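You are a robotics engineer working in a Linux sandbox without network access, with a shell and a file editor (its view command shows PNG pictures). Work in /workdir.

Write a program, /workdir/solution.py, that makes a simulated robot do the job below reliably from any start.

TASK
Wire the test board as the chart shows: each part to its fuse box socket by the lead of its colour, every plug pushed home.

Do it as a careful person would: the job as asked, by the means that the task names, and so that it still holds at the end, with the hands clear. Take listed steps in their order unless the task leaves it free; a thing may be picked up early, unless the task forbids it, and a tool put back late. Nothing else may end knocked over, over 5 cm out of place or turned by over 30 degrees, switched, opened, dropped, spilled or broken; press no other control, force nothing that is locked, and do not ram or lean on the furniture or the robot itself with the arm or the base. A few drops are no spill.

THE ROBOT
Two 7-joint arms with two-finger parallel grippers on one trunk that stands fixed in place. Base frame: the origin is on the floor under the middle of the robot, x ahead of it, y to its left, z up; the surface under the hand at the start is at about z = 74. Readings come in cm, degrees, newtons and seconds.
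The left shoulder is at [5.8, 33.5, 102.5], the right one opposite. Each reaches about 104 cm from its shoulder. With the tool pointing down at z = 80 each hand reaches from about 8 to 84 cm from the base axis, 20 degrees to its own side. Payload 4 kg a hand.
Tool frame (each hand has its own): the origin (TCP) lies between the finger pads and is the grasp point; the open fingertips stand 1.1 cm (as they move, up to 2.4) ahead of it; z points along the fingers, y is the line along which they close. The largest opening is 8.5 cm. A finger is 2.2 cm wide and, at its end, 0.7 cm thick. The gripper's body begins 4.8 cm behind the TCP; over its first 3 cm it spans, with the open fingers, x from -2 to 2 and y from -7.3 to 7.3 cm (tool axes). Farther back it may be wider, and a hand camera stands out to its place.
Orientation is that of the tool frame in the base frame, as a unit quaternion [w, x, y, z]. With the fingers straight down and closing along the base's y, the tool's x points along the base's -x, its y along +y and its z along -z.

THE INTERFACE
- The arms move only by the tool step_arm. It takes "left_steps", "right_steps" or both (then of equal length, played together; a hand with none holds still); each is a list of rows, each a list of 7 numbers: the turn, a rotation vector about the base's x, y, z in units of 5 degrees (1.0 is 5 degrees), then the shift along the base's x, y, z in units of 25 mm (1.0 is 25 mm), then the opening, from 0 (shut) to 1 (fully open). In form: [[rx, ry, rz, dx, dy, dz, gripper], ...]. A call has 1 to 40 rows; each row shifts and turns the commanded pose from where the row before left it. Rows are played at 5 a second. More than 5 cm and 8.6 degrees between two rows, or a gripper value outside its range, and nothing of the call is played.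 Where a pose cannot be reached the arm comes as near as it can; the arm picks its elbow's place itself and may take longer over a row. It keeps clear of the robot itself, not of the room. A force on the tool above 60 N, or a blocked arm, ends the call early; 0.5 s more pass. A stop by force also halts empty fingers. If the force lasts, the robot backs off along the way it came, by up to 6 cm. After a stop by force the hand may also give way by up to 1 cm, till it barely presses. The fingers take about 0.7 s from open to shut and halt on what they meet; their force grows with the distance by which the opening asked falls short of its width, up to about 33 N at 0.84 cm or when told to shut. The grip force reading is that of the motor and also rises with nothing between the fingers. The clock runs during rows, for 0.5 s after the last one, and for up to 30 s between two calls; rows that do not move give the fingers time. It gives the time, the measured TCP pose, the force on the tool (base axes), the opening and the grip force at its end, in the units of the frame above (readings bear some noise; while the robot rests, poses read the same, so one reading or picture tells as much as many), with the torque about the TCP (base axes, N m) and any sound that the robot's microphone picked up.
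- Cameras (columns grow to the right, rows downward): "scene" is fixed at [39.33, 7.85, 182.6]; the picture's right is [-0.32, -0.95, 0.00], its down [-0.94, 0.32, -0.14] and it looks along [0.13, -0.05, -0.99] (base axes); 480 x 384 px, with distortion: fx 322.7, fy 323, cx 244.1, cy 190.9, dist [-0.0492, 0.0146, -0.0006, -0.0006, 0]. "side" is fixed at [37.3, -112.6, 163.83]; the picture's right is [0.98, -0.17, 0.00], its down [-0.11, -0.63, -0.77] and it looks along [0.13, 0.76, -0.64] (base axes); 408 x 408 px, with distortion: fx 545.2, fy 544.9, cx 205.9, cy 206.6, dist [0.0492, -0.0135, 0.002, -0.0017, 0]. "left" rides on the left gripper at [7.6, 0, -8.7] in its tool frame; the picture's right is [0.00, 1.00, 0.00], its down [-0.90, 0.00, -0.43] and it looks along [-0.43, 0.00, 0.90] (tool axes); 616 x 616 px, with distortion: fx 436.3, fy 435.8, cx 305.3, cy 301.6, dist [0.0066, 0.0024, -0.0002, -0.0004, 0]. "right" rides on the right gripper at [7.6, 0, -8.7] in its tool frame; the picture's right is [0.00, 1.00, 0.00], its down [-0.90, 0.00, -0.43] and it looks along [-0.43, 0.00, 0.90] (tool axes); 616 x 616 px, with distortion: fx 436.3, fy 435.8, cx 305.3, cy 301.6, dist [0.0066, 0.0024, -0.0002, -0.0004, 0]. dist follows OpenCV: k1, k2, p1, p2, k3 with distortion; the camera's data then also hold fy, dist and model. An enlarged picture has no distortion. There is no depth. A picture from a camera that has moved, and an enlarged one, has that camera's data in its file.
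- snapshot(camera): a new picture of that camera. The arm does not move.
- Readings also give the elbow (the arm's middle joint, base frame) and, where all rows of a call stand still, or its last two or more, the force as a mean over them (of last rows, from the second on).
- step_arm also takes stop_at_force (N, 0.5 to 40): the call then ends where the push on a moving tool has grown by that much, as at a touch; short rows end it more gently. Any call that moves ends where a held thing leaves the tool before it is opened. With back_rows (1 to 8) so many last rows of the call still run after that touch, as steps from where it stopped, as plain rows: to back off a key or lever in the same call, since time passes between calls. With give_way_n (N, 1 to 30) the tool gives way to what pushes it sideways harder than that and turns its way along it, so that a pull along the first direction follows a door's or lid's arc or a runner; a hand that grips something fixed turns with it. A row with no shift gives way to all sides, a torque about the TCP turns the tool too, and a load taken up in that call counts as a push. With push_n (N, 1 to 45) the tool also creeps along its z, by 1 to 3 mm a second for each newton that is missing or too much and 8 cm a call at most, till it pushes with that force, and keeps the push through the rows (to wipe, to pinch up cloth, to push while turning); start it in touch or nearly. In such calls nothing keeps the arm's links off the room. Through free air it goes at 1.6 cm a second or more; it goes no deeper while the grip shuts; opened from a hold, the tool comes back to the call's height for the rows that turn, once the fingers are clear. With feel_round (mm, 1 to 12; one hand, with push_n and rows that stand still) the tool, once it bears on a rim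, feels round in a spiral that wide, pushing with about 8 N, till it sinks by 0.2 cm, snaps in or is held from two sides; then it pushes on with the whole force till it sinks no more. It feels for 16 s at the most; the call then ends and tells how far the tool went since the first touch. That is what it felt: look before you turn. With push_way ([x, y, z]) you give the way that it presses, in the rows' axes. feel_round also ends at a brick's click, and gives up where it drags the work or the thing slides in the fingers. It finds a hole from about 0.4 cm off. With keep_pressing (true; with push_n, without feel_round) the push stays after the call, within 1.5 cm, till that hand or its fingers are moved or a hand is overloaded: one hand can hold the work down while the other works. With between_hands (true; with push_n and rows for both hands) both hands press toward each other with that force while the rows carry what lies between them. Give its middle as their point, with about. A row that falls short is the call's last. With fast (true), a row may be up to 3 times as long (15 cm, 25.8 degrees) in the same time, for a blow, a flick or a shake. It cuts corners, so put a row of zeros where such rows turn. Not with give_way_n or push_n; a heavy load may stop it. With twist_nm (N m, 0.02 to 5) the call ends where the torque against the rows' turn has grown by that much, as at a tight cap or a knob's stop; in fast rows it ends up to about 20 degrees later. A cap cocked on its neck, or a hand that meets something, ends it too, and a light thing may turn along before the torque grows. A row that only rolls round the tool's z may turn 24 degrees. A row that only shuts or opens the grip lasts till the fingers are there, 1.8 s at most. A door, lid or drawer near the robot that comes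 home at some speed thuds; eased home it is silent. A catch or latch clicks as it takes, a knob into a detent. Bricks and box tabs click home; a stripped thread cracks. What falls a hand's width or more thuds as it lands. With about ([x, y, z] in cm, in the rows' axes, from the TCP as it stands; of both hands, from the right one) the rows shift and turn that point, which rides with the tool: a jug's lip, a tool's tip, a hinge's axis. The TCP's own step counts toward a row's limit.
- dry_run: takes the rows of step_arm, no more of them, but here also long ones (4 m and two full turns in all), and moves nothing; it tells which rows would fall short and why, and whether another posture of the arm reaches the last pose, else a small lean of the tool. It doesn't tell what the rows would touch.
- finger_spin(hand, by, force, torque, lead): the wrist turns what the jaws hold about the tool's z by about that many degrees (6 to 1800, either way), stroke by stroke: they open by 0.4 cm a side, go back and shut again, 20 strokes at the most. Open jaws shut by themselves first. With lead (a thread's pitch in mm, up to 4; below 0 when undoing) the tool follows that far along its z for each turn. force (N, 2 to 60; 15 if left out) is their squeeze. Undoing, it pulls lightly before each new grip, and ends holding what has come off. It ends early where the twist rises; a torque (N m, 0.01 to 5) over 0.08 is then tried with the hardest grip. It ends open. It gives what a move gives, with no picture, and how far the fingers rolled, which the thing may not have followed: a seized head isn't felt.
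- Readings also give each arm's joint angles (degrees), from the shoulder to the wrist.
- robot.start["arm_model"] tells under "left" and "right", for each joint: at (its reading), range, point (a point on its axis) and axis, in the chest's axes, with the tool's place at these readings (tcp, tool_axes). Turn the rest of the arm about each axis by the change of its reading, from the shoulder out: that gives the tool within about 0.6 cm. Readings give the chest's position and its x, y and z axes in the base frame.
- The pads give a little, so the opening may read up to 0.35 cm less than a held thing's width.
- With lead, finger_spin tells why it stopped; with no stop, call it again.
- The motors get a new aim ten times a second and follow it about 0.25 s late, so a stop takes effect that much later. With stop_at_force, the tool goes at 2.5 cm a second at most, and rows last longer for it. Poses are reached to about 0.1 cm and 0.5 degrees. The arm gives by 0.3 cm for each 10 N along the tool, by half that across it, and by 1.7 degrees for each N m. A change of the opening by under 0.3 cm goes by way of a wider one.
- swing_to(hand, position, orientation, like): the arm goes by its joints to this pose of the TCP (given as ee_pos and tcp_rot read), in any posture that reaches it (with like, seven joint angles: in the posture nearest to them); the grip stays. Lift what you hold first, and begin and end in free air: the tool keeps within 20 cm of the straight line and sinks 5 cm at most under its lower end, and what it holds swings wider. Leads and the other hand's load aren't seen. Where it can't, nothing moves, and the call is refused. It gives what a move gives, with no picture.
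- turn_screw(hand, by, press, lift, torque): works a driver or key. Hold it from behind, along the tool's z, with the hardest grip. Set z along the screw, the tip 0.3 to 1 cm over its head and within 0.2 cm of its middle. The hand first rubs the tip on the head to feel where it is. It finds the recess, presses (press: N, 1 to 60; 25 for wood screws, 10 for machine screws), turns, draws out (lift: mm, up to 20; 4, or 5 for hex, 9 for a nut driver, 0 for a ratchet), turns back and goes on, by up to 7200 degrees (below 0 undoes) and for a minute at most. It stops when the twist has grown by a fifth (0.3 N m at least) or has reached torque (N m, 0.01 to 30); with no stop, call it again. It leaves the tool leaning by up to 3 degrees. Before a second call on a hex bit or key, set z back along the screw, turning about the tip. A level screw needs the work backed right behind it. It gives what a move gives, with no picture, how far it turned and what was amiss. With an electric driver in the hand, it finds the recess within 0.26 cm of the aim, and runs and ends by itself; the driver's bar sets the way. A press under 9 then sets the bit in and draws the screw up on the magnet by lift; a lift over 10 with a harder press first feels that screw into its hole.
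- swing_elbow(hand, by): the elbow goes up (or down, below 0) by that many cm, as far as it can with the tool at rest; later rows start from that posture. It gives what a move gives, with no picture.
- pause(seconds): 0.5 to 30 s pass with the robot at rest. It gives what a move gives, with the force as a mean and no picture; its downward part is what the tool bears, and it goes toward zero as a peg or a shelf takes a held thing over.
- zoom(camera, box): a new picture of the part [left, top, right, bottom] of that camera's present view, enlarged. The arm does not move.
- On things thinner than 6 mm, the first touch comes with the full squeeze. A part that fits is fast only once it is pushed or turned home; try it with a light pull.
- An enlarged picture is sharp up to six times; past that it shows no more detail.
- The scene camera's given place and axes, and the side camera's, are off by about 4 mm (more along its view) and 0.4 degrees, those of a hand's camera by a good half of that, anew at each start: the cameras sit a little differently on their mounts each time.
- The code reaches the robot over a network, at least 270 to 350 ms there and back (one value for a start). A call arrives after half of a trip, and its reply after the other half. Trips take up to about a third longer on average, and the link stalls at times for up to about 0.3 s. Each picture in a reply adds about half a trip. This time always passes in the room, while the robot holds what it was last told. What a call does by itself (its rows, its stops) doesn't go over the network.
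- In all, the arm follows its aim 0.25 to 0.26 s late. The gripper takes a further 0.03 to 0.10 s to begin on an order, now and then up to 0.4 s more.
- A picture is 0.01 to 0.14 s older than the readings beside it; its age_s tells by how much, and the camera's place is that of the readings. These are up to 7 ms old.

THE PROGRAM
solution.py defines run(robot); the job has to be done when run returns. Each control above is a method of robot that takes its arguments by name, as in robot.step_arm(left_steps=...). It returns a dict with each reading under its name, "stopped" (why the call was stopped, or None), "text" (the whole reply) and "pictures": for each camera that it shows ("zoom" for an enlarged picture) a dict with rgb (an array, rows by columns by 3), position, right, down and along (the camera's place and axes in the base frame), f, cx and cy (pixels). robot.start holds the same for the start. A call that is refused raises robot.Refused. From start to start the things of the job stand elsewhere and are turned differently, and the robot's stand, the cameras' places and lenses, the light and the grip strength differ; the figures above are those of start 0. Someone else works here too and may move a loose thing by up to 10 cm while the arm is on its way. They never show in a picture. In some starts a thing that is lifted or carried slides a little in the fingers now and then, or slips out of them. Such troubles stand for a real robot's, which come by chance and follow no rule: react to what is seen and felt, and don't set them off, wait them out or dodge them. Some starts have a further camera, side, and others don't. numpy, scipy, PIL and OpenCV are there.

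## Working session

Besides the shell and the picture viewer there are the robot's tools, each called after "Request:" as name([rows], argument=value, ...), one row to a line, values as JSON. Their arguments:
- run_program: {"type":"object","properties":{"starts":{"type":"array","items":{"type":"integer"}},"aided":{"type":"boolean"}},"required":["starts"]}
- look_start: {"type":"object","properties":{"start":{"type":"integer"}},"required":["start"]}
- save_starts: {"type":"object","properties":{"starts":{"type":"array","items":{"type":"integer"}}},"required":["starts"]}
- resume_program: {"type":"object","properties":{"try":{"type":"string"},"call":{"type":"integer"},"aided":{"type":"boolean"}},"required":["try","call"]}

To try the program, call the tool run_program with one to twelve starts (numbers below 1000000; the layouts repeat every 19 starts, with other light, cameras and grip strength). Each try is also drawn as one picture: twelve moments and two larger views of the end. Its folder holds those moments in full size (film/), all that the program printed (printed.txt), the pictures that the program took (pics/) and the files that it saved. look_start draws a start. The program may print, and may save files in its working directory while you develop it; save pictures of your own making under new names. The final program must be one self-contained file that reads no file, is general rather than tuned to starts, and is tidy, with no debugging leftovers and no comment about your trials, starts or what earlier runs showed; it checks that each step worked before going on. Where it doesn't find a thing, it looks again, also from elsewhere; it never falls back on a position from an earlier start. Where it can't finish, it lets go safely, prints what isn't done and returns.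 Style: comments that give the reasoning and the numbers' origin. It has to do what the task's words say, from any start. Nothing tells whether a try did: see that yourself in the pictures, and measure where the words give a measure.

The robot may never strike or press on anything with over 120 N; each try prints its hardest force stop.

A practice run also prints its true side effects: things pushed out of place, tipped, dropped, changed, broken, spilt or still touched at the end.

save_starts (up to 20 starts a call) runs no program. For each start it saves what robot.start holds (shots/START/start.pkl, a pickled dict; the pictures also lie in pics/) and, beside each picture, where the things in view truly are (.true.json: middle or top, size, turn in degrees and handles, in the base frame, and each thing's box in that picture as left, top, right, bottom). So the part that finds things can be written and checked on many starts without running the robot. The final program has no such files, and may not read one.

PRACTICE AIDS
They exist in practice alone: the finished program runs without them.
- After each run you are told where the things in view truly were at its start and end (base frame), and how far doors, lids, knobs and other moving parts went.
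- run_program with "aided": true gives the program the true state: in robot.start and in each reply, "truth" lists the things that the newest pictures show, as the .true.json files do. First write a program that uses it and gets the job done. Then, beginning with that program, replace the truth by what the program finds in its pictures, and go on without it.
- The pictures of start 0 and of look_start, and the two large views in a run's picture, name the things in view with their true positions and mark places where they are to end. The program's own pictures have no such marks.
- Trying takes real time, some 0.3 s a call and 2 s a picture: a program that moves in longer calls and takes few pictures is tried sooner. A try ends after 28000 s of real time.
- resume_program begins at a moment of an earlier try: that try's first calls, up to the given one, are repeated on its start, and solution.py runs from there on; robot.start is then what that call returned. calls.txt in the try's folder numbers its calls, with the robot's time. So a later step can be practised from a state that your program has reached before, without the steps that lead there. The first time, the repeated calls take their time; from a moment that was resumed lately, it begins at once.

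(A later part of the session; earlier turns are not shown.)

View /workdir/runs/022_start1037/film.png

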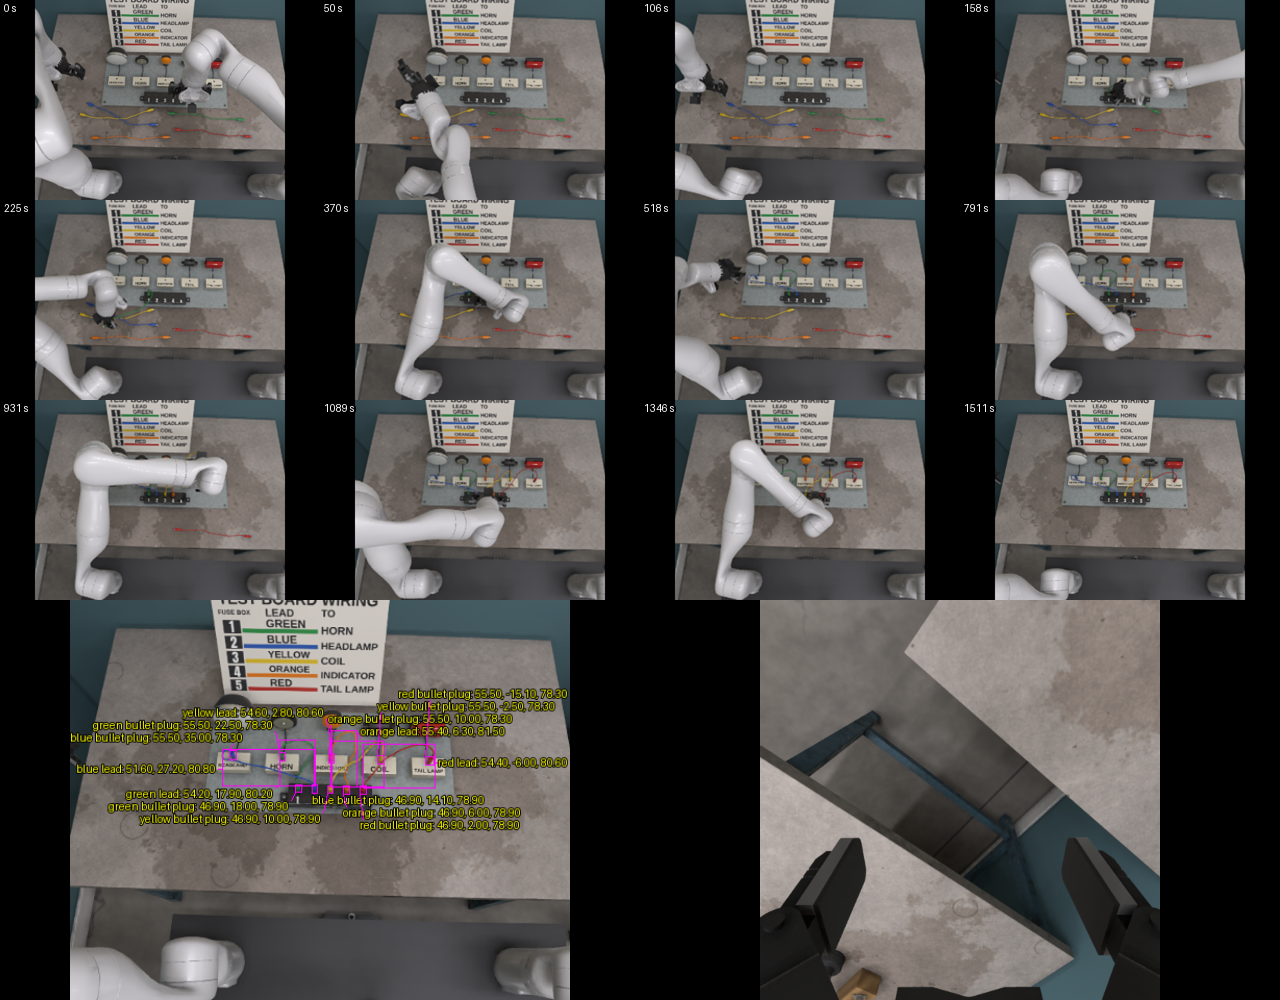

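```bash
cd /workdir; rm -rf src_v8; cp -r src src_v8; cat dev/final.sh; dev/final.sh; wc solution.py; sed -n 1,420p solution.py
```

```text
#!/bin/bash
# the clean build: src without the dev notes
cd /workdir; cat src/*.py | grep -v -E '^ *(note|checkpoint)\(' > solution.py; python3 -m py_compile solution.py
grep -n -E 'note\(|checkpoint|truth|ncall|pickle|open\(' solution.py; awk 'length>120{print FILENAME": "FNR": "length}' solution.py; wc -l solution.py
1792 solution.py
 1792 11592 92735 solution.py
"""Wire the test board as its chart shows.

The sockets face up and the plugs lie flat, so each plug is taken slantwise
from its cable side: a quarter turn then stands it pin down with the hand
still above it and the hand camera looking at the pin.

Lengths are in cm, angles in radians unless a name or comment says degrees.
"""
import collections
import contextlib
import functools
import itertools

import cv2
import numpy as np
from scipy.optimize import least_squares, linear_sum_assignment
from scipy.spatial.transform import Rotation

HANDS = ("left", "right")
SIDE = {"left": 1.0, "right": -1.0}
OTHER = {"left": "right", "right": "left"}
UP = np.array([0.0, 0.0, 1.0])
TABLE_Z = 74.0      # the task's figure; the survey of the board refines it
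FULL_OPEN = 8.5     # the task's largest opening
# A hand camera's place and axes (right, down, along) in the tool frame: the
# task's figures, with one more digit from the pictures' camera data.
CAMERA_AT = np.array([7.57, 0.0, -8.68])
CAMERA_AXES = np.array([[0.0, 1.0, 0.0], [-0.9024, 0.0, -0.4309], [-0.4309, 0.0, 0.9024]])

# A plug, measured in enlarged hand pictures. Its place is the middle of its body.
BODY_LENGTH, BODY_RADIUS = 2.7, 0.65
EDGE = 0.12         # the rounding of the body's edges
PIN_LENGTH = 0.9
BOOT_LENGTH, BOOT_RADII = 0.9, (0.40, 0.27)
CABLE_RADIUS = 0.175
TIP_AHEAD = BODY_LENGTH / 2 + PIN_LENGTH
BOOT_BEHIND = BODY_LENGTH / 2 + BOOT_LENGTH
# There are 30.5 cm of cable from boot to boot; its two end bends use up the rest.
TETHER = 26.0
STRETCHED = 30.5 + 2 * BOOT_BEHIND      # from plug to plug of a straight lead

# The board, triangulated from hand pictures. Its own frame starts on the table
# under the middle fuse socket; x runs to the parts, y to the left.
FUSE_TOP, TERMINAL_TOP, PLATE_TOP = 3.6, 3.0, 0.4
SOCKETS = np.array([[0.0, 4.0 * k, FUSE_TOP] for k in (2, 1, 0, -1, -2)]
                   + [[8.6, 12.5 * k, TERMINAL_TOP] for k in (2, 1, 0, -1, -2)])
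FUSES, TERMINALS = range(5), range(5, 10)
RING_RADIUS, HOLE_RADIUS = 0.38, 0.34
# Boxes are (x0, x1, y0, y1, top).
PLATE = (-4.9, 24.4, -32.3, 32.3, PLATE_TOP)
FUSE_BOX = (-3.7, 1.7, -10.4, 10.4, FUSE_TOP)
FUSE_LUGS = (-2.2, 0.6, -12.8, 12.8, 0.8)
BLOCKS = [(5.3, 9.9, y - 4.1, y + 4.1, TERMINAL_TOP) for y in SOCKETS[5:, 1]]
PARTS = (14.5, 26.0, -32.3, 32.3, 14.0)     # as tall as the headlamp throughout
CHART_ZONE = (24.5, 60.0, -45.0, 45.0, 28.0)
TABLE_AREA = (-25.0, 50.0, -65.0, 65.0)

# Hue bands in degrees, after the table has been balanced to grey; the limits
# lie midway between the colours of the leads.
HUES = {"red": (-30, 13), "orange": (13, 41), "yellow": (41, 80),
        "green": (105, 165), "blue": (207, 245)}


class Failed(Exception):
    """A step did not work; the caller may look again and try anew."""


class Refused(Failed):
    """The robot would not begin a call."""


class Awkward(Failed):
    """A plug cannot be taken in this way where and how it lies."""


def unit(v):
    v = np.asarray(v, float)
    return v / np.maximum(np.linalg.norm(v, axis=-1, keepdims=True), 1e-9)


def turn(axis, angle):
    return Rotation.from_rotvec(unit(axis) * angle).as_matrix()


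def heading(angle):
    return np.array([np.cos(angle), np.sin(angle), 0.0])


def grid(xs, ys, z):
    x, y = np.meshgrid(xs, ys, indexing="ij")
    return np.stack([x, y, np.full_like(x, z)], -1)


# ---------------------------------------------------------------- pictures

class View:
    """A picture with its camera, corrected by that camera's calibration.

    fix holds the camera's turn and shift on its mount, then the shift of its
    given place in the base frame.
    """

    def __init__(self, picture, fix=np.zeros(9), gains=np.ones(3)):
        self.picture, self.gains = picture, gains
        self.rgb = np.asarray(picture["rgb"])
        axes = np.array([picture[k] for k in ("right", "down", "along")], float)
        place = np.asarray(picture["position"], float) - fix[6:]
        self.place = place + fix[3:6] @ axes
        self.axes = Rotation.from_rotvec(fix[:3]).as_matrix() @ axes
        # For a hand camera this is the tool's pose, with less noise than its reading.
        frame = Rotation.from_matrix(axes.T @ CAMERA_AXES).as_matrix()
        self.tool = place - frame @ CAMERA_AT, frame
        self.focal = np.array([picture["f"], picture.get("fy", picture["f"])], float)
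        # The camera data put a pixel's middle at half-integers, arrays at integers.
        self.centre = np.array([picture["cx"], picture["cy"]], float) - 0.5
        self.dist = np.asarray(picture.get("dist", np.zeros(5)), float)
        self.hidden = np.zeros(self.rgb.shape[:2], np.uint8)   # covered by the hand itself
        self._colours = None

    def project(self, points):
        local = (np.asarray(points, float) - self.place) @ self.axes.T
        depth = np.maximum(local[..., 2], 0.1)
        x, y = np.clip(local[..., 0] / depth, -3, 3), np.clip(local[..., 1] / depth, -3, 3)
        k1, k2, p1, p2, k3 = self.dist
        r2 = x * x + y * y
        radial = 1 + r2 * (k1 + r2 * (k2 + r2 * k3))
        return np.stack([x * radial + 2 * p1 * x * y + p2 * (r2 + 2 * x * x),
                         y * radial + p1 * (r2 + 2 * y * y) + 2 * p2 * x * y],
                        -1) * self.focal + self.centre

    def sample(self, image, points, border=0):
        """The values of an image of this view at a 2-D array of points in space."""
        uv = self.project(points).astype(np.float32)
        return cv2.remap(image, uv[..., 0], uv[..., 1], cv2.INTER_LINEAR,
                         borderMode=cv2.BORDER_CONSTANT, borderValue=border)

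    def sees(self, points):
        points = np.asarray(points, float)
        rows = points.reshape(1, -1, 3) if points.ndim < 3 else points
        return self.sample(self.hidden, rows, 255).reshape(points.shape[:-1]) == 0

    def hide(self, solids):
        """Mark what lies behind these convex solids (arrays of corners) as unseen."""
        for corners in solids:
            if ((corners - self.place) @ self.axes[2]).min() > 1:
                outline = cv2.convexHull(self.project(corners).round().astype(np.int32))
                cv2.fillConvexPoly(self.hidden, outline, 255)
        margin = 2 * int(self.focal[0] * 0.02) + 1     # 0.25 cm at the fingers' distance
        self.hidden = cv2.dilate(self.hidden, np.ones((margin, margin), np.uint8))

    def grey(self):
        return self.rgb.astype(np.float32).mean(2)

    def colours(self):
        """For each lead colour, how surely (0 to 1) each pixel shows it."""
        if self._colours is None:
            rgb = cv2.GaussianBlur(self.rgb.astype(np.float32), (0, 0), 0.6)
            clipped = rgb[..., 0] > 246
            rgb *= self.gains.astype(np.float32)
            hue = (cv2.cvtColor(rgb / 255, cv2.COLOR_RGB2HSV)[..., 0] + 60) % 360 - 60
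            # Where red is at its ceiling only green still grows with the light, so orange looks yellower.
            hue -= 8.5 * (clipped & (hue > 30))
            # Adding 15 grey levels keeps the grain of black things from counting as colour.
            saturation = (rgb.max(2) - rgb.min(2)) / (rgb.max(2) + 15)
            vivid = np.clip((saturation - 0.22) / 0.28, 0, 1) * (self.hidden == 0)
            self._colours = {name: (vivid * ((hue >= low) & (hue < high))).astype(np.float32)
                             for name, (low, high) in HUES.items()}
        return self._colours


# ---------------------------------------------------------------- the robot's shape

def euler_zyz(frames, sign):
    """The z-y-z angles of a stack of frames, with the middle angle of the given sign."""
    return np.stack([np.arctan2(sign * frames[:, 1, 2], sign * frames[:, 0, 2]),
                     sign * np.arccos(np.clip(frames[:, 2, 2], -1, 1)),
                     np.arctan2(sign * frames[:, 2, 1], -sign * frames[:, 2, 0])], 1)


class Arm:
    """The kinematics of one arm, from the model that the start gives."""

    def __init__(self, start, hand):
        model = start["arm_model"][hand]
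        chest, axes = np.array(start["chest position"]), np.array(start["chest axes"])
        self.side = SIDE[hand]
        self.at, self.limits = np.radians(model["at"]), np.radians(model["range"])
        self.points = np.array(model["point"]) @ axes + chest
        self.axes = unit(np.array(model["axis"]) @ axes)
        self.tcp = np.array(model["tcp"]) @ axes + chest
        self.tool = (np.array(model["tool_axes"]) @ axes).T
        # With all joints at zero the arm stands upright, its axes along z and y in turn.
        tcp, tool, points, spin = (v[0] for v in self.forward(np.zeros((1, 7))))
        self.signs = np.sign(spin[:, 1] + spin[:, 2])
        self.upright_tool = tool
        self.shoulder = np.r_[points[0, :2], points[1, 2]]
        self.lengths = np.diff([points[1, 2], points[3, 2], points[5, 2], tcp[2]])

    def forward(self, q):
        """For rows of joint angles: the TCP, the tool frame, the joints' points and axes."""
        frame, shift = np.tile(np.eye(3), (len(q), 1, 1)), np.zeros((len(q), 3))
        points, axes = np.empty((2, len(q), 7, 3))
        for i in range(7):
            points[:, i], axes[:, i] = frame @ self.points[i] + shift, frame @ self.axes[i]
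            cross = np.cross(np.eye(3), self.axes[i])
            angle = (q[:, i] - self.at[i])[:, None, None]
            frame = frame @ (np.eye(3) + np.sin(angle) * cross + (1 - np.cos(angle)) * cross @ cross)
            shift = points[:, i] - frame @ self.points[i]
        return frame @ self.tcp + shift, frame @ self.tool, points, axes

    def settle(self, q, place, frame=None):
        """Change rows of joint angles the least to put the TCP (and the tool frame) right."""
        # With no frame given, the wrist, and so the tool's turn, is left nearly alone.
        weights = np.r_[[1.0] * 4, [0.3 if frame is None else 1.0] * 3]
        for _ in range(8):
            tcp, tool, points, axes = self.forward(q)
            error, jacobian = (place - tcp) / 30, np.cross(axes, tcp[:, None] - points) / 30 * weights[:, None]
            if frame is not None:
                twist = Rotation.from_matrix(frame @ tool.transpose(0, 2, 1)).as_rotvec()
                error, jacobian = np.c_[error, twist], np.concatenate([jacobian, axes], 2)
            gram = jacobian.transpose(0, 2, 1) @ jacobian + 2e-3 * np.eye(error.shape[1])
            step = (jacobian @ np.linalg.solve(gram, error[..., None]))[..., 0]
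            q = q + np.clip(step, -0.3, 0.3) * weights
            if frame is None:
                q = np.clip(q, *(self.limits + [0.05, -0.05]).T)
        return q

    def strain(self, q):
        """How awkward rows of joint angles are; infinite where they will not do."""
        room = np.degrees(np.minimum(q - self.limits[:, 0], self.limits[:, 1] - q))
        elbow = self.forward(q)[2][:, 3]
        outward = elbow[:, 1] * self.side
        cost = (np.clip(1 - room / 30, 0, None) ** 2).sum(1) * 3
        # A straight wrist or an upright upper arm makes small tool moves into large joint moves.
        cost += 3 * np.clip(1 - np.abs(np.degrees(q[:, 5])) / 25, 0, None) ** 2
        cost += 3 * np.clip(1 - np.abs(np.degrees(q[:, 1])) / 15, 0, None) ** 2
        # The elbow stays up, off the other arm's side and off the room's side wall.
        cost += (np.clip(118 - elbow[:, 2], 0, None) / 15) ** 2
        cost += (np.clip(30 - outward, 0, None) / 16) ** 2 + (np.clip(outward - 58, 0, None) / 8) ** 2
        return np.where((room.min(1) < 5) | (elbow[:, 2] < 96) | (outward < -6), np.inf, cost)

    def postures(self, place, frame):
        """Usable joint angles for a tool pose, over the elbow's circle and both wrist flips."""
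        upper, fore, hand = self.lengths
        reach = place - hand * frame[:, 2] - self.shoulder
        span = np.linalg.norm(reach)
        along = (upper ** 2 - fore ** 2 + span ** 2) / (2 * span)
        if span > upper + fore - 1 or abs(along) >= upper:
            return np.empty((0, 7)), np.empty(0)
        across = unit(np.cross(UP, reach))
        swivel = np.radians(np.arange(-96, 97, 8))[:, None]
        out = np.cos(swivel) * np.cross(reach / span, across) + np.sin(swivel) * across
        elbow = along * reach / span + np.sqrt(upper ** 2 - along ** 2) * out
        first, second = elbow / upper, (reach - elbow) / fore
        hinge = self.signs[3] * unit(np.cross(first, second))
        bend = self.signs[3] * np.arccos(np.clip((first * second).sum(1), -1, 1))
        shoulder = euler_zyz(np.stack([np.cross(hinge, first), hinge, first], 2), self.signs[1])
        forearm = np.stack([np.cross(hinge, second), hinge, second], 2)
        wrist = forearm.transpose(0, 2, 1) @ frame @ self.upright_tool.T
        q = np.vstack([np.c_[shoulder, bend, euler_zyz(wrist, sign)] for sign in (1, -1)])
        q = self.settle(q * self.signs, place, frame)    # takes up the links' 1 cm side offsets
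        cost = self.strain(q)
        good = np.isfinite(cost) & (np.linalg.norm(self.forward(q)[0] - place, axis=1) < 0.2)
        return q[good], cost[good]


def fingertip_ahead(opening):
    """The fingertips ride on a circle: 1.1 cm ahead of the TCP when open, 2.4 when shut."""
    return np.sqrt(7.6 ** 2 - (opening / 2) ** 2) - 5.2


def gripper_solids(opening):
    """The gripper as convex solids in the tool frame, from pictures by the other hand.

    Returns the two fingers' solids and those of the rest.
    """
    def solid(*sections):
        return np.array([[x, y, z] for z, xs, ys in sections for x in xs for y in ys], float)

    tip, half = fingertip_ahead(opening), opening / 2
    fingers, rest = [], []
    for s in (1, -1):
        fingers.append(solid((tip, (-1.1, 1.1), (s * half, s * (half + 0.7))),
                             (tip - 3.8, (-1.1, 1.1), (s * half, s * (half + 0.7)))))
        fingers.append(solid((tip - 0.3, (-0.7, 0.7), (s * half, s * (half + 1.1))),
                             (tip - 3.8, (-0.9, 0.9), (s * half, s * (half + 1.7)))))
        rest.append(solid((tip - 3.7, (-1.4, 1.4), (s * half, s * (half + 1.9))),
                          (tip - 5.2, (-1.8, 1.8), (s * half, s * (half + 2.7)))))
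        rest.append(solid((tip - 5.2, (-1.4, 1.4), (s * half, s * (half + 2.7))),
                          (-7.8, (-1.4, 1.4), (s * 0.7, s * 7.3))))
    rest.append(solid((-6.0, (-2.0, 2.0), (-3.0, 3.0)), (-11.0, (-3.3, 3.3), (-4.0, 4.0))))
    rest.append(solid((-8.4, (-5.5, -2.0), (-2.0, 2.0)), (-14.0, (-5.5, -2.0), (-2.0, 2.0))))
    camera = [[x, y, z] for x, z in ((6.4, -9.4), (9.1, -8.3), (10.3, -10.8), (7.6, -12.0))
              for y in (-1.5, 1.5)]
    rest.append(np.array(camera))
    rest.append(solid((-14.0, (0.0, 8.0), (-4.7, 4.7)), (-18.0, (0.0, 8.0), (-4.7, 4.7))))
    return fingers, rest


def outline_points(solids):
    """The corners of solids and the points halfway between any two corners of each."""
    return np.unique(np.vstack([((s[:, None] + s[None]) / 2).reshape(-1, 3) for s in solids]), axis=0)


class Board:
    """Where the board stands, and what there is to keep clear of."""

    def __init__(self, x, y, table_z, yaw):
        self.origin, self.yaw = np.array([x, y, table_z]), yaw
        self.frame = turn(UP, yaw)
        self.sockets = self.to_base(SOCKETS)
        self.filled = {}        # socket number -> colour of the plug that stands in it

    def to_base(self, points):
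        return np.asarray(points, float) @ self.frame.T + self.origin

    def to_board(self, points):
        return (np.asarray(points, float) - self.origin) @ self.frame

    def seated(self, socket, rise=0.0):
        """A plug that is home in a socket, or short of that by rise."""
        return Plug(self.sockets[socket] + UP * (BODY_LENGTH / 2 + rise), -UP)

    def floor(self, points):
        """The height of what a loose plug would rest on at these points."""
        x, y, _ = np.moveaxis(self.to_board(points), -1, 0)
        tops = [top * ((x > x0) & (x < x1) & (y > y0) & (y < y1))
                for x0, x1, y0, y1, top in [PLATE, FUSE_LUGS, FUSE_BOX] + BLOCKS]
        return self.origin[2] + np.max(tops, axis=0)

    def arches(self):
        """Boxes round the cables of the standing plugs, which are stiff enough to stand in the air."""
        for colour in set(self.filled.values()):
            ends = SOCKETS[[k for k in self.filled if self.filled[k] == colour]]
            low, high = ends.min(0) - 3, ends.max(0) + 3
            span = np.linalg.norm(ends[0] - ends[-1]) if len(ends) == 2 else TETHER
            yield low[0], high[0], low[1], high[1], FUSE_TOP + BODY_LENGTH + BOOT_LENGTH + 14 - 0.35 * span

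    def clearance(self, points, but=None, table=True, arches=False):
        """The distance from points to the nearest fixed thing or standing plug."""
        boxes = [FUSE_BOX, FUSE_LUGS, PARTS, CHART_ZONE] + BLOCKS + (list(self.arches()) if arches else [])
        for k in self.filled:
            if k != but:
                x, y, z = SOCKETS[k]
                boxes.append((x - BODY_RADIUS, x + BODY_RADIUS, y - BODY_RADIUS, y + BODY_RADIUS,
                              z + BODY_LENGTH + BOOT_LENGTH + 1.0))
        x, y, z = np.moveaxis(self.to_board(points), -1, 0)
        nearest = z - PLATE_TOP if table else np.full(z.shape, np.inf)
        for x0, x1, y0, y1, top in boxes:
            gaps = np.stack([np.maximum(x0 - x, x - x1), np.maximum(y0 - y, y - y1), z - top])
            outside = np.sqrt((np.maximum(gaps, 0) ** 2).sum(0))
            nearest = np.minimum(nearest, outside + np.minimum(gaps.max(0), 0))
        return nearest


def arm_spheres(arm, q):
    """Middles of spheres, 5 cm in radius, that cover the arm from shoulder to gripper."""
    tcp, _, points, _ = arm.forward(q)
    links = ((points[:, 1], points[:, 3], np.linspace(0.2, 1, 5)),
             (points[:, 3], points[:, 5], np.linspace(0.2, 1, 5)),
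             (points[:, 5], tcp, np.linspace(0.14, 0.55, 4)))
    return np.concatenate([a[:, None] + (b - a)[:, None] * s[:, None] for a, b, s in links], 1)


# ---------------------------------------------------------------- moving

class Rig:
    """The robot, with its readings, camera calibration and checked moves."""

    def __init__(self, robot):
        self.robot, self.state = robot, robot.start
        self.arms = {h: Arm(robot.start, h) for h in HANDS}
        self.aim = {h: self.pose(h) for h in HANDS}     # rows start from the commanded pose
        self.grip = {h: 1.0 for h in HANDS}
        self.parked = {h: self.joints(h) for h in HANDS}    # how each arm last stood by
        self.fix, self.gains = {}, {}
        self.board = None
        self.heard = ""         # all sounds so far

    def call(self, name, **arguments):
        try:
            reply = getattr(self.robot, name)(**arguments)
        except self.robot.Refused as refusal:
            raise Refused(f"{name} was refused: {refusal}") from None
        self.state = {**self.state, **reply}
        self.heard += str(reply.get("heard", ""))
        return reply

    def pose(self, hand):
        w, x, y, z = self.state[hand + "_tcp_rot"]
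        return np.array(self.state[hand + "_ee_pos"], float), Rotation.from_quat([x, y, z, w]).as_matrix()

    def joints(self, hand):
        return np.radians(self.state[hand + "_joint angles"])

    def opening(self, hand):
        return float(self.state[hand + "_grip_width"])

    # -- pictures

    def view_of(self, camera, picture):
        view = View(picture, self.fix.get(camera, np.zeros(9)), self.gains.get(camera, np.ones(3)))
        if camera in HANDS:
            place, frame = view.tool
            fingers, rest = gripper_solids(min(self.opening(camera), FULL_OPEN))
            view.hide([solid @ frame.T + place for solid in fingers + rest[:5]])
        return view

    def look(self, camera):
        return self.view_of(camera, self.call("snapshot", camera=camera)["pictures"][camera])

    def enlarge(self, camera, middle, size):
        """An enlarged square of the camera's view, kept within the picture."""
        height, width = self.robot.start["pictures"][camera]["rgb"].shape[:2]
        left, top = np.clip(np.asarray(middle) - size / 2, 0, [width - size, height - size])
        box = [int(left), int(top), int(left) + int(size), int(top) + int(size)]
        return self.view_of(camera, self.call("zoom", camera=camera, box=box)["pictures"]["zoom"])

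    def camera_pose(self, target, distance, azimuth, slant):
        """The tool pose from which the hand's camera looks at target, toward the azimuth
```

```bash
cd /workdir; sed -n 420,850p solution.py
```

```text
        """The tool pose from which the hand's camera looks at target, toward the azimuth
        and slanted from the vertical (both in degrees)."""
        azimuth, slant = np.radians([azimuth, slant])
        right = np.cross(UP, heading(azimuth))
        # Aiming 10 degrees past the target keeps it in the half that the fingers leave free.
        sight, along = (heading(azimuth) * np.sin(a) - UP * np.cos(a) for a in (slant, slant + 0.175))
        frame = np.array([right, np.cross(along, right), along]).T @ CAMERA_AXES
        return target - distance * sight - frame @ CAMERA_AT, frame

    def look_from(self, hand, target, stands):
        """A picture of target from the first (distance, azimuth, slant) that is within reach."""
        for stand in stands:
            try:
                self.go(hand, *self.camera_pose(target, *stand))
                return self.look(hand)
            except Failed:
                continue
        raise Failed(f"the {hand} hand reaches no place to look from")

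    # -- short, straight moves

    def step(self, hand, place=None, frame=None, opening=None, pace=3.0, rest=0, **options):
        """Move the aim in a straight line, pace cm a row; returns why it stopped, or None."""
        old_place, old_frame = self.aim[hand]
        place = old_place if place is None else np.asarray(place, float)
        frame = old_frame if frame is None else frame
        if opening is not None:
            self.grip[hand] = float(np.clip(opening / FULL_OPEN, 0, 1))
        twist = np.degrees(Rotation.from_matrix(frame @ old_frame.T).as_rotvec())
        count = int(np.clip(np.ceil(max(np.linalg.norm(place - old_place) / pace,
                                        np.linalg.norm(twist) / 6)), 1, 40 - rest))
        row = np.r_[twist / 5, (place - old_place) / 2.5] / count     # the rows' units
        rows = [row.tolist() + [self.grip[hand]]] * count + [[0.0] * 6 + [self.grip[hand]]] * rest
        reply = self.call("step_arm", **{hand + "_steps": rows}, **options)
        stopped = reply["stopped"] or next((str(v) for k, v in reply.items() if "out of reach" in k), None)
        self.aim[hand] = self.pose(hand) if stopped else (place, frame)
        return stopped

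    def glide(self, hand, *pose, **options):
        """A straight move that has to get there."""
        stopped = self.step(hand, *pose, **options)
        if stopped:
            raise Failed(f"a move was stopped: {stopped}")

    # -- long moves, planned in joint angles

    def room_along(self, hand, q, arches=False, later=False):
        """How far the arm keeps from everything else at rows of joint angles.

        later asks for a time when the other arm is parked and the fingers hold a plug.
        """
        arm, other = self.arms[hand], OTHER[hand]
        tcp, tool, _, _ = arm.forward(q)
        fingers, rest = gripper_solids(2 * BODY_RADIUS if later else min(self.opening(hand), FULL_OPEN))
        corners = np.vstack(fingers + rest) @ tool.transpose(0, 2, 1) + tcp[:, None]
        spheres = arm_spheres(arm, q)
        if self.board is None:      # until the board is found, keep over its tallest part
            room = np.minimum(corners[..., 2].min(1), spheres[..., 2].min(1) - 5) - TABLE_Z - PARTS[4]
        else:
            room = np.minimum(self.board.clearance(corners, arches=arches).min(1),
                              self.board.clearance(spheres, arches=arches).min(1) - 7)
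        theirs = (self.parked[other] if later else self.joints(other))[None]
        theirs = np.vstack([arm_spheres(self.arms[other], theirs)[0], self.arms[other].forward(theirs)[0]])
        mine = np.concatenate([spheres, tcp[:, None]], 1)
        apart = np.linalg.norm(mine[:, :, None] - theirs, axis=3).min((1, 2))
        # The arms stand on a shelf at the table's height, on columns some 5 cm in radius.
        columns = (corners - arm.shoulder)[..., [0, 2]].max(2).min(1) - 7
        return np.min([room, apart - 17, columns], axis=0)

    def route(self, hand, start, goal, rises, through=None, **setting):
        """Joint angles along a clear way from one posture to another, or None.

        The joints move evenly, and are then bent so that the TCP goes in straight lines
        through the given points, if any, and higher by the least of the rises that will do.
        setting goes to room_along.
        """
        arm = self.arms[hand]
        share = np.linspace(0, 1, 33)
        even = start + share[:, None] * (goal - start)
        line = arm.forward(even)[0]
        if through is not None:
            knots = np.vstack([line[0], *through, line[-1]])
            gone = np.r_[0, np.cumsum(np.linalg.norm(np.diff(knots, axis=0), axis=1) + 0.01)]
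            line = np.stack([np.interp(share * gone[-1], gone, v) for v in knots.T], 1)
        # Near its ends a way need keep no more room than the ends themselves have.
        at_ends = self.room_along(hand, even[[0, -1]], **setting)
        wanted = np.minimum(3.0, np.minimum(at_ends[0] - 0.5 + 15 * share,
                                            at_ends[1] - 0.5 + 15 * (1 - share)))
        for rise in rises:
            track = line + UP * rise * np.sin(np.pi * share)[:, None] ** 0.6
            q = arm.settle(even, track)
            tcp = arm.forward(q)[0]
            if (np.linalg.norm(tcp - track, axis=1).max() < 2 and np.abs(np.diff(q, axis=0)).max() < 0.3
                    and np.abs(tcp[:, 1]).max() < 68 and (self.room_along(hand, q, **setting) >= wanted).all()):
                return q
        return None

    def swing(self, hand, q, place, frame):
        """Swing to a pose in the posture q; returns False if the robot refuses."""
        x, y, z, w = Rotation.from_matrix(frame).as_quat()
        try:
            reply = self.call("swing_to", hand=hand, position=place.tolist(),
                              orientation=[w, x, y, z], like=np.degrees(q).tolist())
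        except Refused:
            return False
        self.aim[hand] = self.pose(hand) if reply["stopped"] else (place, frame)
        if reply["stopped"]:
            raise Failed(f"a swing was stopped: {reply['stopped']}")
        return True

    def follow(self, hand, way, pose, slack=2.0):
        """Swing along a route in the fewest legs that keep the TCP within slack of it."""
        arm, last = self.arms[hand], len(way) - 1
        tcp, tool = arm.forward(way)[:2]
        here, longest = 0, last
        while here < last:
            for there in range(min(last, here + longest), here, -1):
                share = np.linspace(0, 1, there - here + 1)[:, None]
                leg = arm.forward(way[here] + share * (way[there] - way[here]))[0]
                chord = tcp[here] + share * (tcp[there] - tcp[here])
                # swing_to itself allows 20 cm off the chord and 5 cm under its lower end.
                if (np.linalg.norm(leg - tcp[here:there + 1], axis=1).max() < slack
                        and np.linalg.norm(leg - chord, axis=1).max() < 16
                        and leg[:, 2].min() > chord[:, 2].min() - 3.5):
                    break
            goal = pose if there == last else (tcp[there], tool[there])
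            if not self.swing(hand, way[there], *goal):
                if there - here > 4:
                    longest = (there - here) // 2
                    continue
                self.glide(hand, *goal)     # so short a leg is as good as straight
            here, longest = there, last

    def go(self, hand, place, frame, like=None, thrift=0.5):
        """Bring the empty hand to a pose, in an easy posture (or one like the given).

        thrift is what a radian of joint travel counts against the posture's strain.
        """
        options, cost = self.arms[hand].postures(place, frame)
        if like is None:
            cost = cost + thrift * np.linalg.norm(options - self.joints(hand), axis=1)
        else:
            cost = np.linalg.norm(options - like, axis=1)
        goals = [goal for goal in options[np.argsort(cost)[:12 if like is None else 2]]
                 if self.room_along(hand, goal[None])[0] > 0.5]
        for arches, goal, through in itertools.product((True, False), goals, (None, [])):
            way = self.route(hand, self.joints(hand), goal, (0, 7, 14, 22), through, arches=arches)
            if way is not None:
                return self.follow(hand, way, (place, frame))
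        raise Failed(f"no clear way for the {hand} hand")

    def park(self, hand):
        """Up and out to the hand's own side, clear of the other arm's work."""
        place = np.array([34.0, 56.0 * SIDE[hand], 114.0])
        if np.linalg.norm(self.pose(hand)[0] - place) > 3:
            # Turned a little, so that the last joint is well inside its range.
            frame = turn(UP, np.radians(50) * SIDE[hand]) @ np.diag([-1.0, 1.0, -1.0])
            self.go(hand, place, frame, thrift=0.1)
            self.parked[hand] = self.joints(hand)


# ---------------------------------------------------------------- the board and the chart

def find_board(views):
    """The board's rough place: five pale blocks and a dark bar, each unlike all around it."""
    cell = 0.4
    xs, ys = np.arange(15, 105, cell), np.arange(-75, 75, cell)

    def contrast(image, seen, box, sign):
        depth, width = int((box[1] - box[0]) / cell), int((box[3] - box[2]) / cell)
        inside = cv2.blur(image, (width - 1, depth - 1))
        ends, sides = cv2.blur(image, (width, 2)), cv2.blur(image, (2, depth))
        around = [np.roll(ends, s * (depth // 2 + 3), 0) for s in (1, -1)]
        around += [np.roll(sides, s * (width // 2 + 3), 1) for s in (1, -1)]
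        weakest = np.sort([sign * (inside - a) for a in around], axis=0)[:2].mean(0)
        return np.clip(weakest, 0, 0.25) * 4 * seen

    def at(score, box):
        return np.roll(score, [-round((box[0] + box[1]) / 2 / cell),
                               -round((box[2] + box[3]) / 2 / cell)], (0, 1))

    best = (0.0, None)
    for yaw in np.radians([0, 3, -3, 6, -6, 9, -9, 12, -12, 15, -15]):
        points = grid(xs, ys, TABLE_Z + TERMINAL_TOP) @ turn(UP, yaw).T
        maps = [(np.log(v.sample(v.grey(), points) + 10), v.sees(points)) for v in views]
        block = np.max([contrast(*m, BLOCKS[0], 1) for m in maps], axis=0)
        bar = np.max([contrast(*m, FUSE_BOX, -1) for m in maps], axis=0)
        score = cv2.GaussianBlur(sum(at(block, b) for b in BLOCKS) + 2 * at(bar, FUSE_BOX), (0, 0), 1.5) / 7
        if score.max() > best[0]:
            x, y, _ = points[np.unravel_index(score.argmax(), score.shape)]
            best = (score.max(), Board(x, y, TABLE_Z, yaw))
    if best[0] < 0.35:
        raise Failed("the board is not in view")
    return best[1]


def find_sockets(view, board, reach):
    """Pixels of the sockets that a view shows, each within reach of where it is expected."""
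    cell = 0.03
    span = np.arange(-18, 19) * cell
    radius = np.hypot(*np.meshgrid(span, span))
    ring = np.exp(-((radius - RING_RADIUS) / 0.07) ** 2).astype(np.float32)   # bright, on black
    dot = np.clip((radius - HOLE_RADIUS) / 0.1, -0.5, 0.5).astype(np.float32)  # dark, on cream
    steps = int(reach / cell)
    patch = grid(*[np.arange(-steps - 18, steps + 19) * cell] * 2, 0.0)
    grey, scores = view.grey(), {}
    for k, socket in enumerate(board.sockets):
        if view.sees(socket + patch[::10, ::10]).all():
            scores[k] = cv2.matchTemplate(view.sample(grey, socket + patch),
                                          ring if k in FUSES else dot, cv2.TM_CCOEFF_NORMED)
    if not scores:
        return {}
    # All sockets of a view are off by about the same, which tells them from letters and glints.
    near = np.ones((21, 21), np.uint8)
    together = cv2.GaussianBlur(sum(cv2.dilate(s, near) for s in scores.values()), (0, 0), 5)
    common = np.zeros(together.shape, np.uint8)
    common[np.unravel_index(together.argmax(), together.shape)] = 1
    found = {}
    for k, score in scores.items():
        score = score * cv2.dilate(common, near, iterations=2)
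        if score.max() > 0.55:
            weights = np.clip(score - 0.9 * score.max(), 0, None)
            offset = (patch[18:-18, 18:-18] * weights[..., None]).sum((0, 1)) / weights.sum()
            found[k] = view.project(board.sockets[k] + offset)
    return found


def adjust(board, sightings, shifts):
    """Fit the board's place and both hand cameras' mounting errors to sightings of sockets.

    sightings are (hand, picture, {socket: pixel}), and shifts tell how far each
    camera's given place is off in the base frame. Returns the board, the
    cameras' corrections and the typical miss in pixels.
    """
    spread = np.tile([0.004] * 3 + [0.25] * 3, 2)   # the task's figures for a hand camera

    def fixes(v):
        return {hand: np.r_[mount, shifts[hand]] for hand, mount in zip(HANDS, v[4:].reshape(2, 6))}

    def misses(v):
        sockets = Board(*v[:4]).sockets
        return np.concatenate([(View(picture, fixes(v)[hand]).project(sockets[list(found)])
                                - list(found.values())).ravel()
                               for hand, picture, found in sightings if found])

    # A socket's middle is found to about 0.2 px.
    fit = least_squares(lambda v: np.r_[misses(v) / 0.2, v[4:] / spread],
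                        np.r_[board.origin, board.yaw, np.zeros(12)], loss="soft_l1",
                        x_scale=np.r_[1, 1, 1, 0.02, spread])
    return Board(*fit.x[:4]), fixes(fit.x), np.median(np.abs(misses(fit.x)))


def grey_gains(views, board):
    """Channel gains that make the table in front of the board grey for this camera."""
    points = board.to_base(grid(np.arange(-23, -5.0), np.arange(-55, 55.0), 0.0))
    samples = np.vstack([np.empty((0, 3))] + [v.sample(v.rgb, points)[v.sees(points)] for v in views])
    if len(samples) < 20:
        raise Failed("the table is not in view")
    colour = np.median(samples, axis=0)
    return colour.mean() / colour


def glyph(patch, dark):
    """Lettering cut to its bounds and scaled to one size, so that two can be correlated."""
    # Taking the background line by line drops edges that run right across the patch.
    ink = -patch if dark else patch
    ink = ink - np.percentile(ink, 20, axis=1, keepdims=True)
    ink = np.clip(ink / (np.percentile(ink, 99) + 1e-3), 0, 1)
    count, labels, stats, _ = cv2.connectedComponentsWithStats((ink > 0.55).astype(np.uint8), connectivity=4)
    # Letters are tall and clear of the patch's rim; edges, holes and specks are not.
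    inner = [i for i in range(1, count) if min(stats[i, :2]) > 0
             and (stats[i, :2] + stats[i, 2:4] < patch.shape[::-1]).all()]
    tallest = max(stats[inner, 3], default=0)
    if tallest < 0.2 * len(patch):
        return None
    rows, columns = np.nonzero(np.isin(labels, [i for i in inner if stats[i, 3] > 0.7 * tallest]))
    cut = ink[rows.min():rows.max() + 1, columns.min():columns.max() + 1].astype(np.float32)
    cut = cv2.GaussianBlur(cv2.resize(cut, (128 if dark else 20, 24), interpolation=cv2.INTER_AREA), (0, 0), 1.3)
    return unit((cut - cut.mean()).ravel())


def read_labels(views, board):
    """The lettering beside each socket, from every view that shows it whole."""
    labels = {k: [] for k in range(10)}
    for view in views:
        for k, (x, y, z) in enumerate(SOCKETS):
            far, near, half = (-1.2, -3.65, 1.4) if k in FUSES else (-0.6, -3.2, 4.1)
            points = board.to_base(grid(np.arange(x + far, x + near, -0.03), np.arange(y + half, y - half, -0.03), z))
            if view.sees(points).all():
                shape = glyph(view.sample(view.grey(), points), dark=k in TERMINALS)
                if shape is not None:
                    labels[k].append(shape)
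    return labels


def read_chart(view, board):
    """The chart's rows as (colour, the number's lettering, the part's lettering)."""
    # Seen on an upright plane behind the board, the rows are level and read left to right.
    left, high = np.meshgrid(np.arange(40, -40, -0.1), np.arange(36, -14, -0.1))
    plane = board.to_base(np.stack([np.full_like(left, 34.0), left, high], -1))
    grey, stripes = view.sample(view.grey(), plane), {colour: [] for colour in HUES}
    for colour, sureness in view.colours().items():
        count, labels, stats, _ = cv2.connectedComponentsWithStats(
            (view.sample(sureness, plane) > 0.5).astype(np.uint8))
        for i in range(1, count):
            length, area = stats[i, 2], stats[i, 4]
            if length > 80 and 4 < area / length < length / 7:      # over 8 cm long, and thin
                down, across = np.nonzero(labels == i)
                ends = np.percentile(across, [0.5, 99.5])
                stripes[colour].append((colour, np.c_[ends, np.polyval(np.polyfit(across, down, 1), ends)]))
    if not all(stripes.values()):
        raise Failed("the chart's five colour bars are not all in view")
    # The bars are the five stripes that lie closest together.
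    bars = min(itertools.product(*stripes.values()), key=lambda five: np.std([e for _, e in five], axis=0).sum())
    bars = sorted(bars, key=lambda bar: bar[1][:, 1].mean())
    # In the chart's own coordinates a bar runs from 0 to 1 and the rows are 1 apart.
    ideal = np.float32([[end, row] for row in range(5) for end in (0, 1)])
    warp, _ = cv2.findHomography(ideal, np.vstack([ends for _, ends in bars]).astype(np.float32))

    def patch(start, stop, top, bottom):
        uv = np.stack(np.meshgrid(np.arange(start, stop, 0.003), np.arange(top, bottom, 0.012)), -1)
        uv = cv2.perspectiveTransform(uv.astype(np.float32), warp)
        return cv2.remap(grey, uv[..., 0], uv[..., 1], cv2.INTER_LINEAR)

    # The number is printed before the bar; the longest name ends at 1.83, and the sheet at 1.93.
    rows = [(colour, glyph(patch(-0.23, -0.05, row - 0.75, row + 0.3), dark=False),
             glyph(patch(1.015, 1.9, row - 0.5, row + 0.45), dark=True)) for row, (colour, _) in enumerate(bars)]
    if any(shape is None for row in rows for shape in row[1:]):
        raise Failed("the chart's lettering is not all in view")
    return rows


def match_chart(rows, labels):
    """For each colour its fuse socket and its terminal: those lettered like its row."""
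    sockets = []
    for column, group in ((1, FUSES), (2, TERMINALS)):
        likeness = np.array([[max([row[column] @ shape for shape in labels[k]], default=0.0)
                              for k in group] for row in rows])
        chosen = linear_sum_assignment(-likeness)[1]
        if (likeness.argmax(1) != chosen).any() or likeness[range(5), chosen].min() < 0.7:
            raise Failed("the chart's lettering does not match the board's")
        sockets.append([group[i] for i in chosen])
    return {row[0]: pair for row, pair in zip(rows, zip(*sockets))}


def survey(rig):
    """Find the board, calibrate the cameras on its sockets and read the chart."""
    views = [rig.view_of(camera, picture) for camera, picture in rig.robot.start["pictures"].items()]
    for hand in HANDS:
        rig.park(hand)
    scene = rig.look("scene")
    try:
        rig.board = find_board([scene] + views)
    except Failed:
        for hand in HANDS:
            views.append(rig.look_from(hand, np.array([60.0, 12 * SIDE[hand], TABLE_Z]),
                                       [(45, 0, 25), (42, -20 * SIDE[hand], 35)]))
            rig.park(hand)
        rig.board = find_board(views)
    rig.gains["scene"] = grey_gains([scene], rig.board)

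    # Turning and tilting a hand between pictures tells its camera's offset from the board's.
    sightings, shifts = [], {}
    for hand in HANDS:
        s, offsets = SIDE[hand], []
        rig.park(OTHER[hand])
        for y, stands in ((14, [(27, 35 * s, 5), (27, 25 * s, 15), (27, 10 * s, 20)]),
                          (10, [(32, 0, 12), (30, 0, 25)]),
                          (4, [(22, 0, 50), (22, -15 * s, 50)]),
                          (6, [(24, -65 * s, 48), (24, -45 * s, 48)])):
            try:
                view = rig.look_from(hand, rig.board.to_base([4, y * s, TERMINAL_TOP]), stands)
            except Failed:
                continue
            sightings.append((hand, view))
            offsets.append(view.tool[0] - rig.pose(hand)[0])
        rig.gains[hand] = grey_gains([view for h, view in sightings if h == hand], rig.board)
        shifts[hand] = np.mean(offsets, axis=0)
    for reach in (1.5, 0.4):
        found = []
        for hand, view in sightings:
            corrected = View(view.picture, rig.fix.get(hand, np.zeros(9)))
            corrected.hidden = view.hidden
            found.append((hand, corrected, find_sockets(corrected, rig.board, reach)))
        if min(sum(len(f) for h, _, f in found if h == hand) for hand in HANDS) < 10:
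            raise Failed("too few sockets were seen")
        rig.board, rig.fix, miss = adjust(rig.board, [(h, v.picture, f) for h, v, f in found], shifts)
    print(f"board at {rig.board.origin.round(2)}, turned {np.degrees(rig.board.yaw):.1f} degrees; "
          f"sockets fit to {miss:.2f} px")
    if miss > 1.5:
        raise Failed("the sockets do not fit the board")
    labels = read_labels([view for _, view, _ in found], rig.board)

    # The chart stands somewhere behind the parts, not always in the middle.
    for hand, y, distance, azimuth, slant in (("right", 0, 50, 8, 50), ("right", -9, 54, 15, 45),
                                              ("left", 9, 54, -15, 45), ("left", 0, 50, -8, 50)):
        try:
            rig.park(OTHER[hand])
            view = rig.look_from(hand, rig.board.to_base([32, y, 11]),
                                 [(distance, azimuth, slant), (distance, 2 * azimuth, slant + 6)])
            return match_chart(read_chart(view, rig.board), labels)
        except Failed as trouble:
            print(f"looking at the chart again: {trouble}")
    raise Failed("the chart could not be read")


# ---------------------------------------------------------------- leads and plugs

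class Plug:
    """Where a plug is: the middle of its body and the direction of its pin."""

    def __init__(self, place, axis):
        self.place, self.axis = np.asarray(place, float), unit(axis)
        self.tip = self.place + TIP_AHEAD * self.axis
        self.tail = self.place - BOOT_BEHIND * self.axis

    def carried(self, place, frame):
        """From the frame of a tool with this pose to the base frame."""
        return Plug(frame @ self.place + place, frame @ self.axis)

    def held(self, place, frame):
        """From the base frame to that of a tool with this pose."""
        return Plug((self.place - place) @ frame, self.axis @ frame)

    def turned_solid(self, *profile):
        """The corners of a round solid about the axis, given as (place along it, radius)."""
        across = unit(np.cross(self.axis, np.eye(3)[np.abs(self.axis).argmin()]))
        angles = np.linspace(0, 2 * np.pi, 24, endpoint=False)[:, None]
        ring = np.cos(angles) * across + np.sin(angles) * np.cross(self.axis, across)
        return np.vstack([self.place + along * self.axis + radius * ring for along, radius in profile])
```

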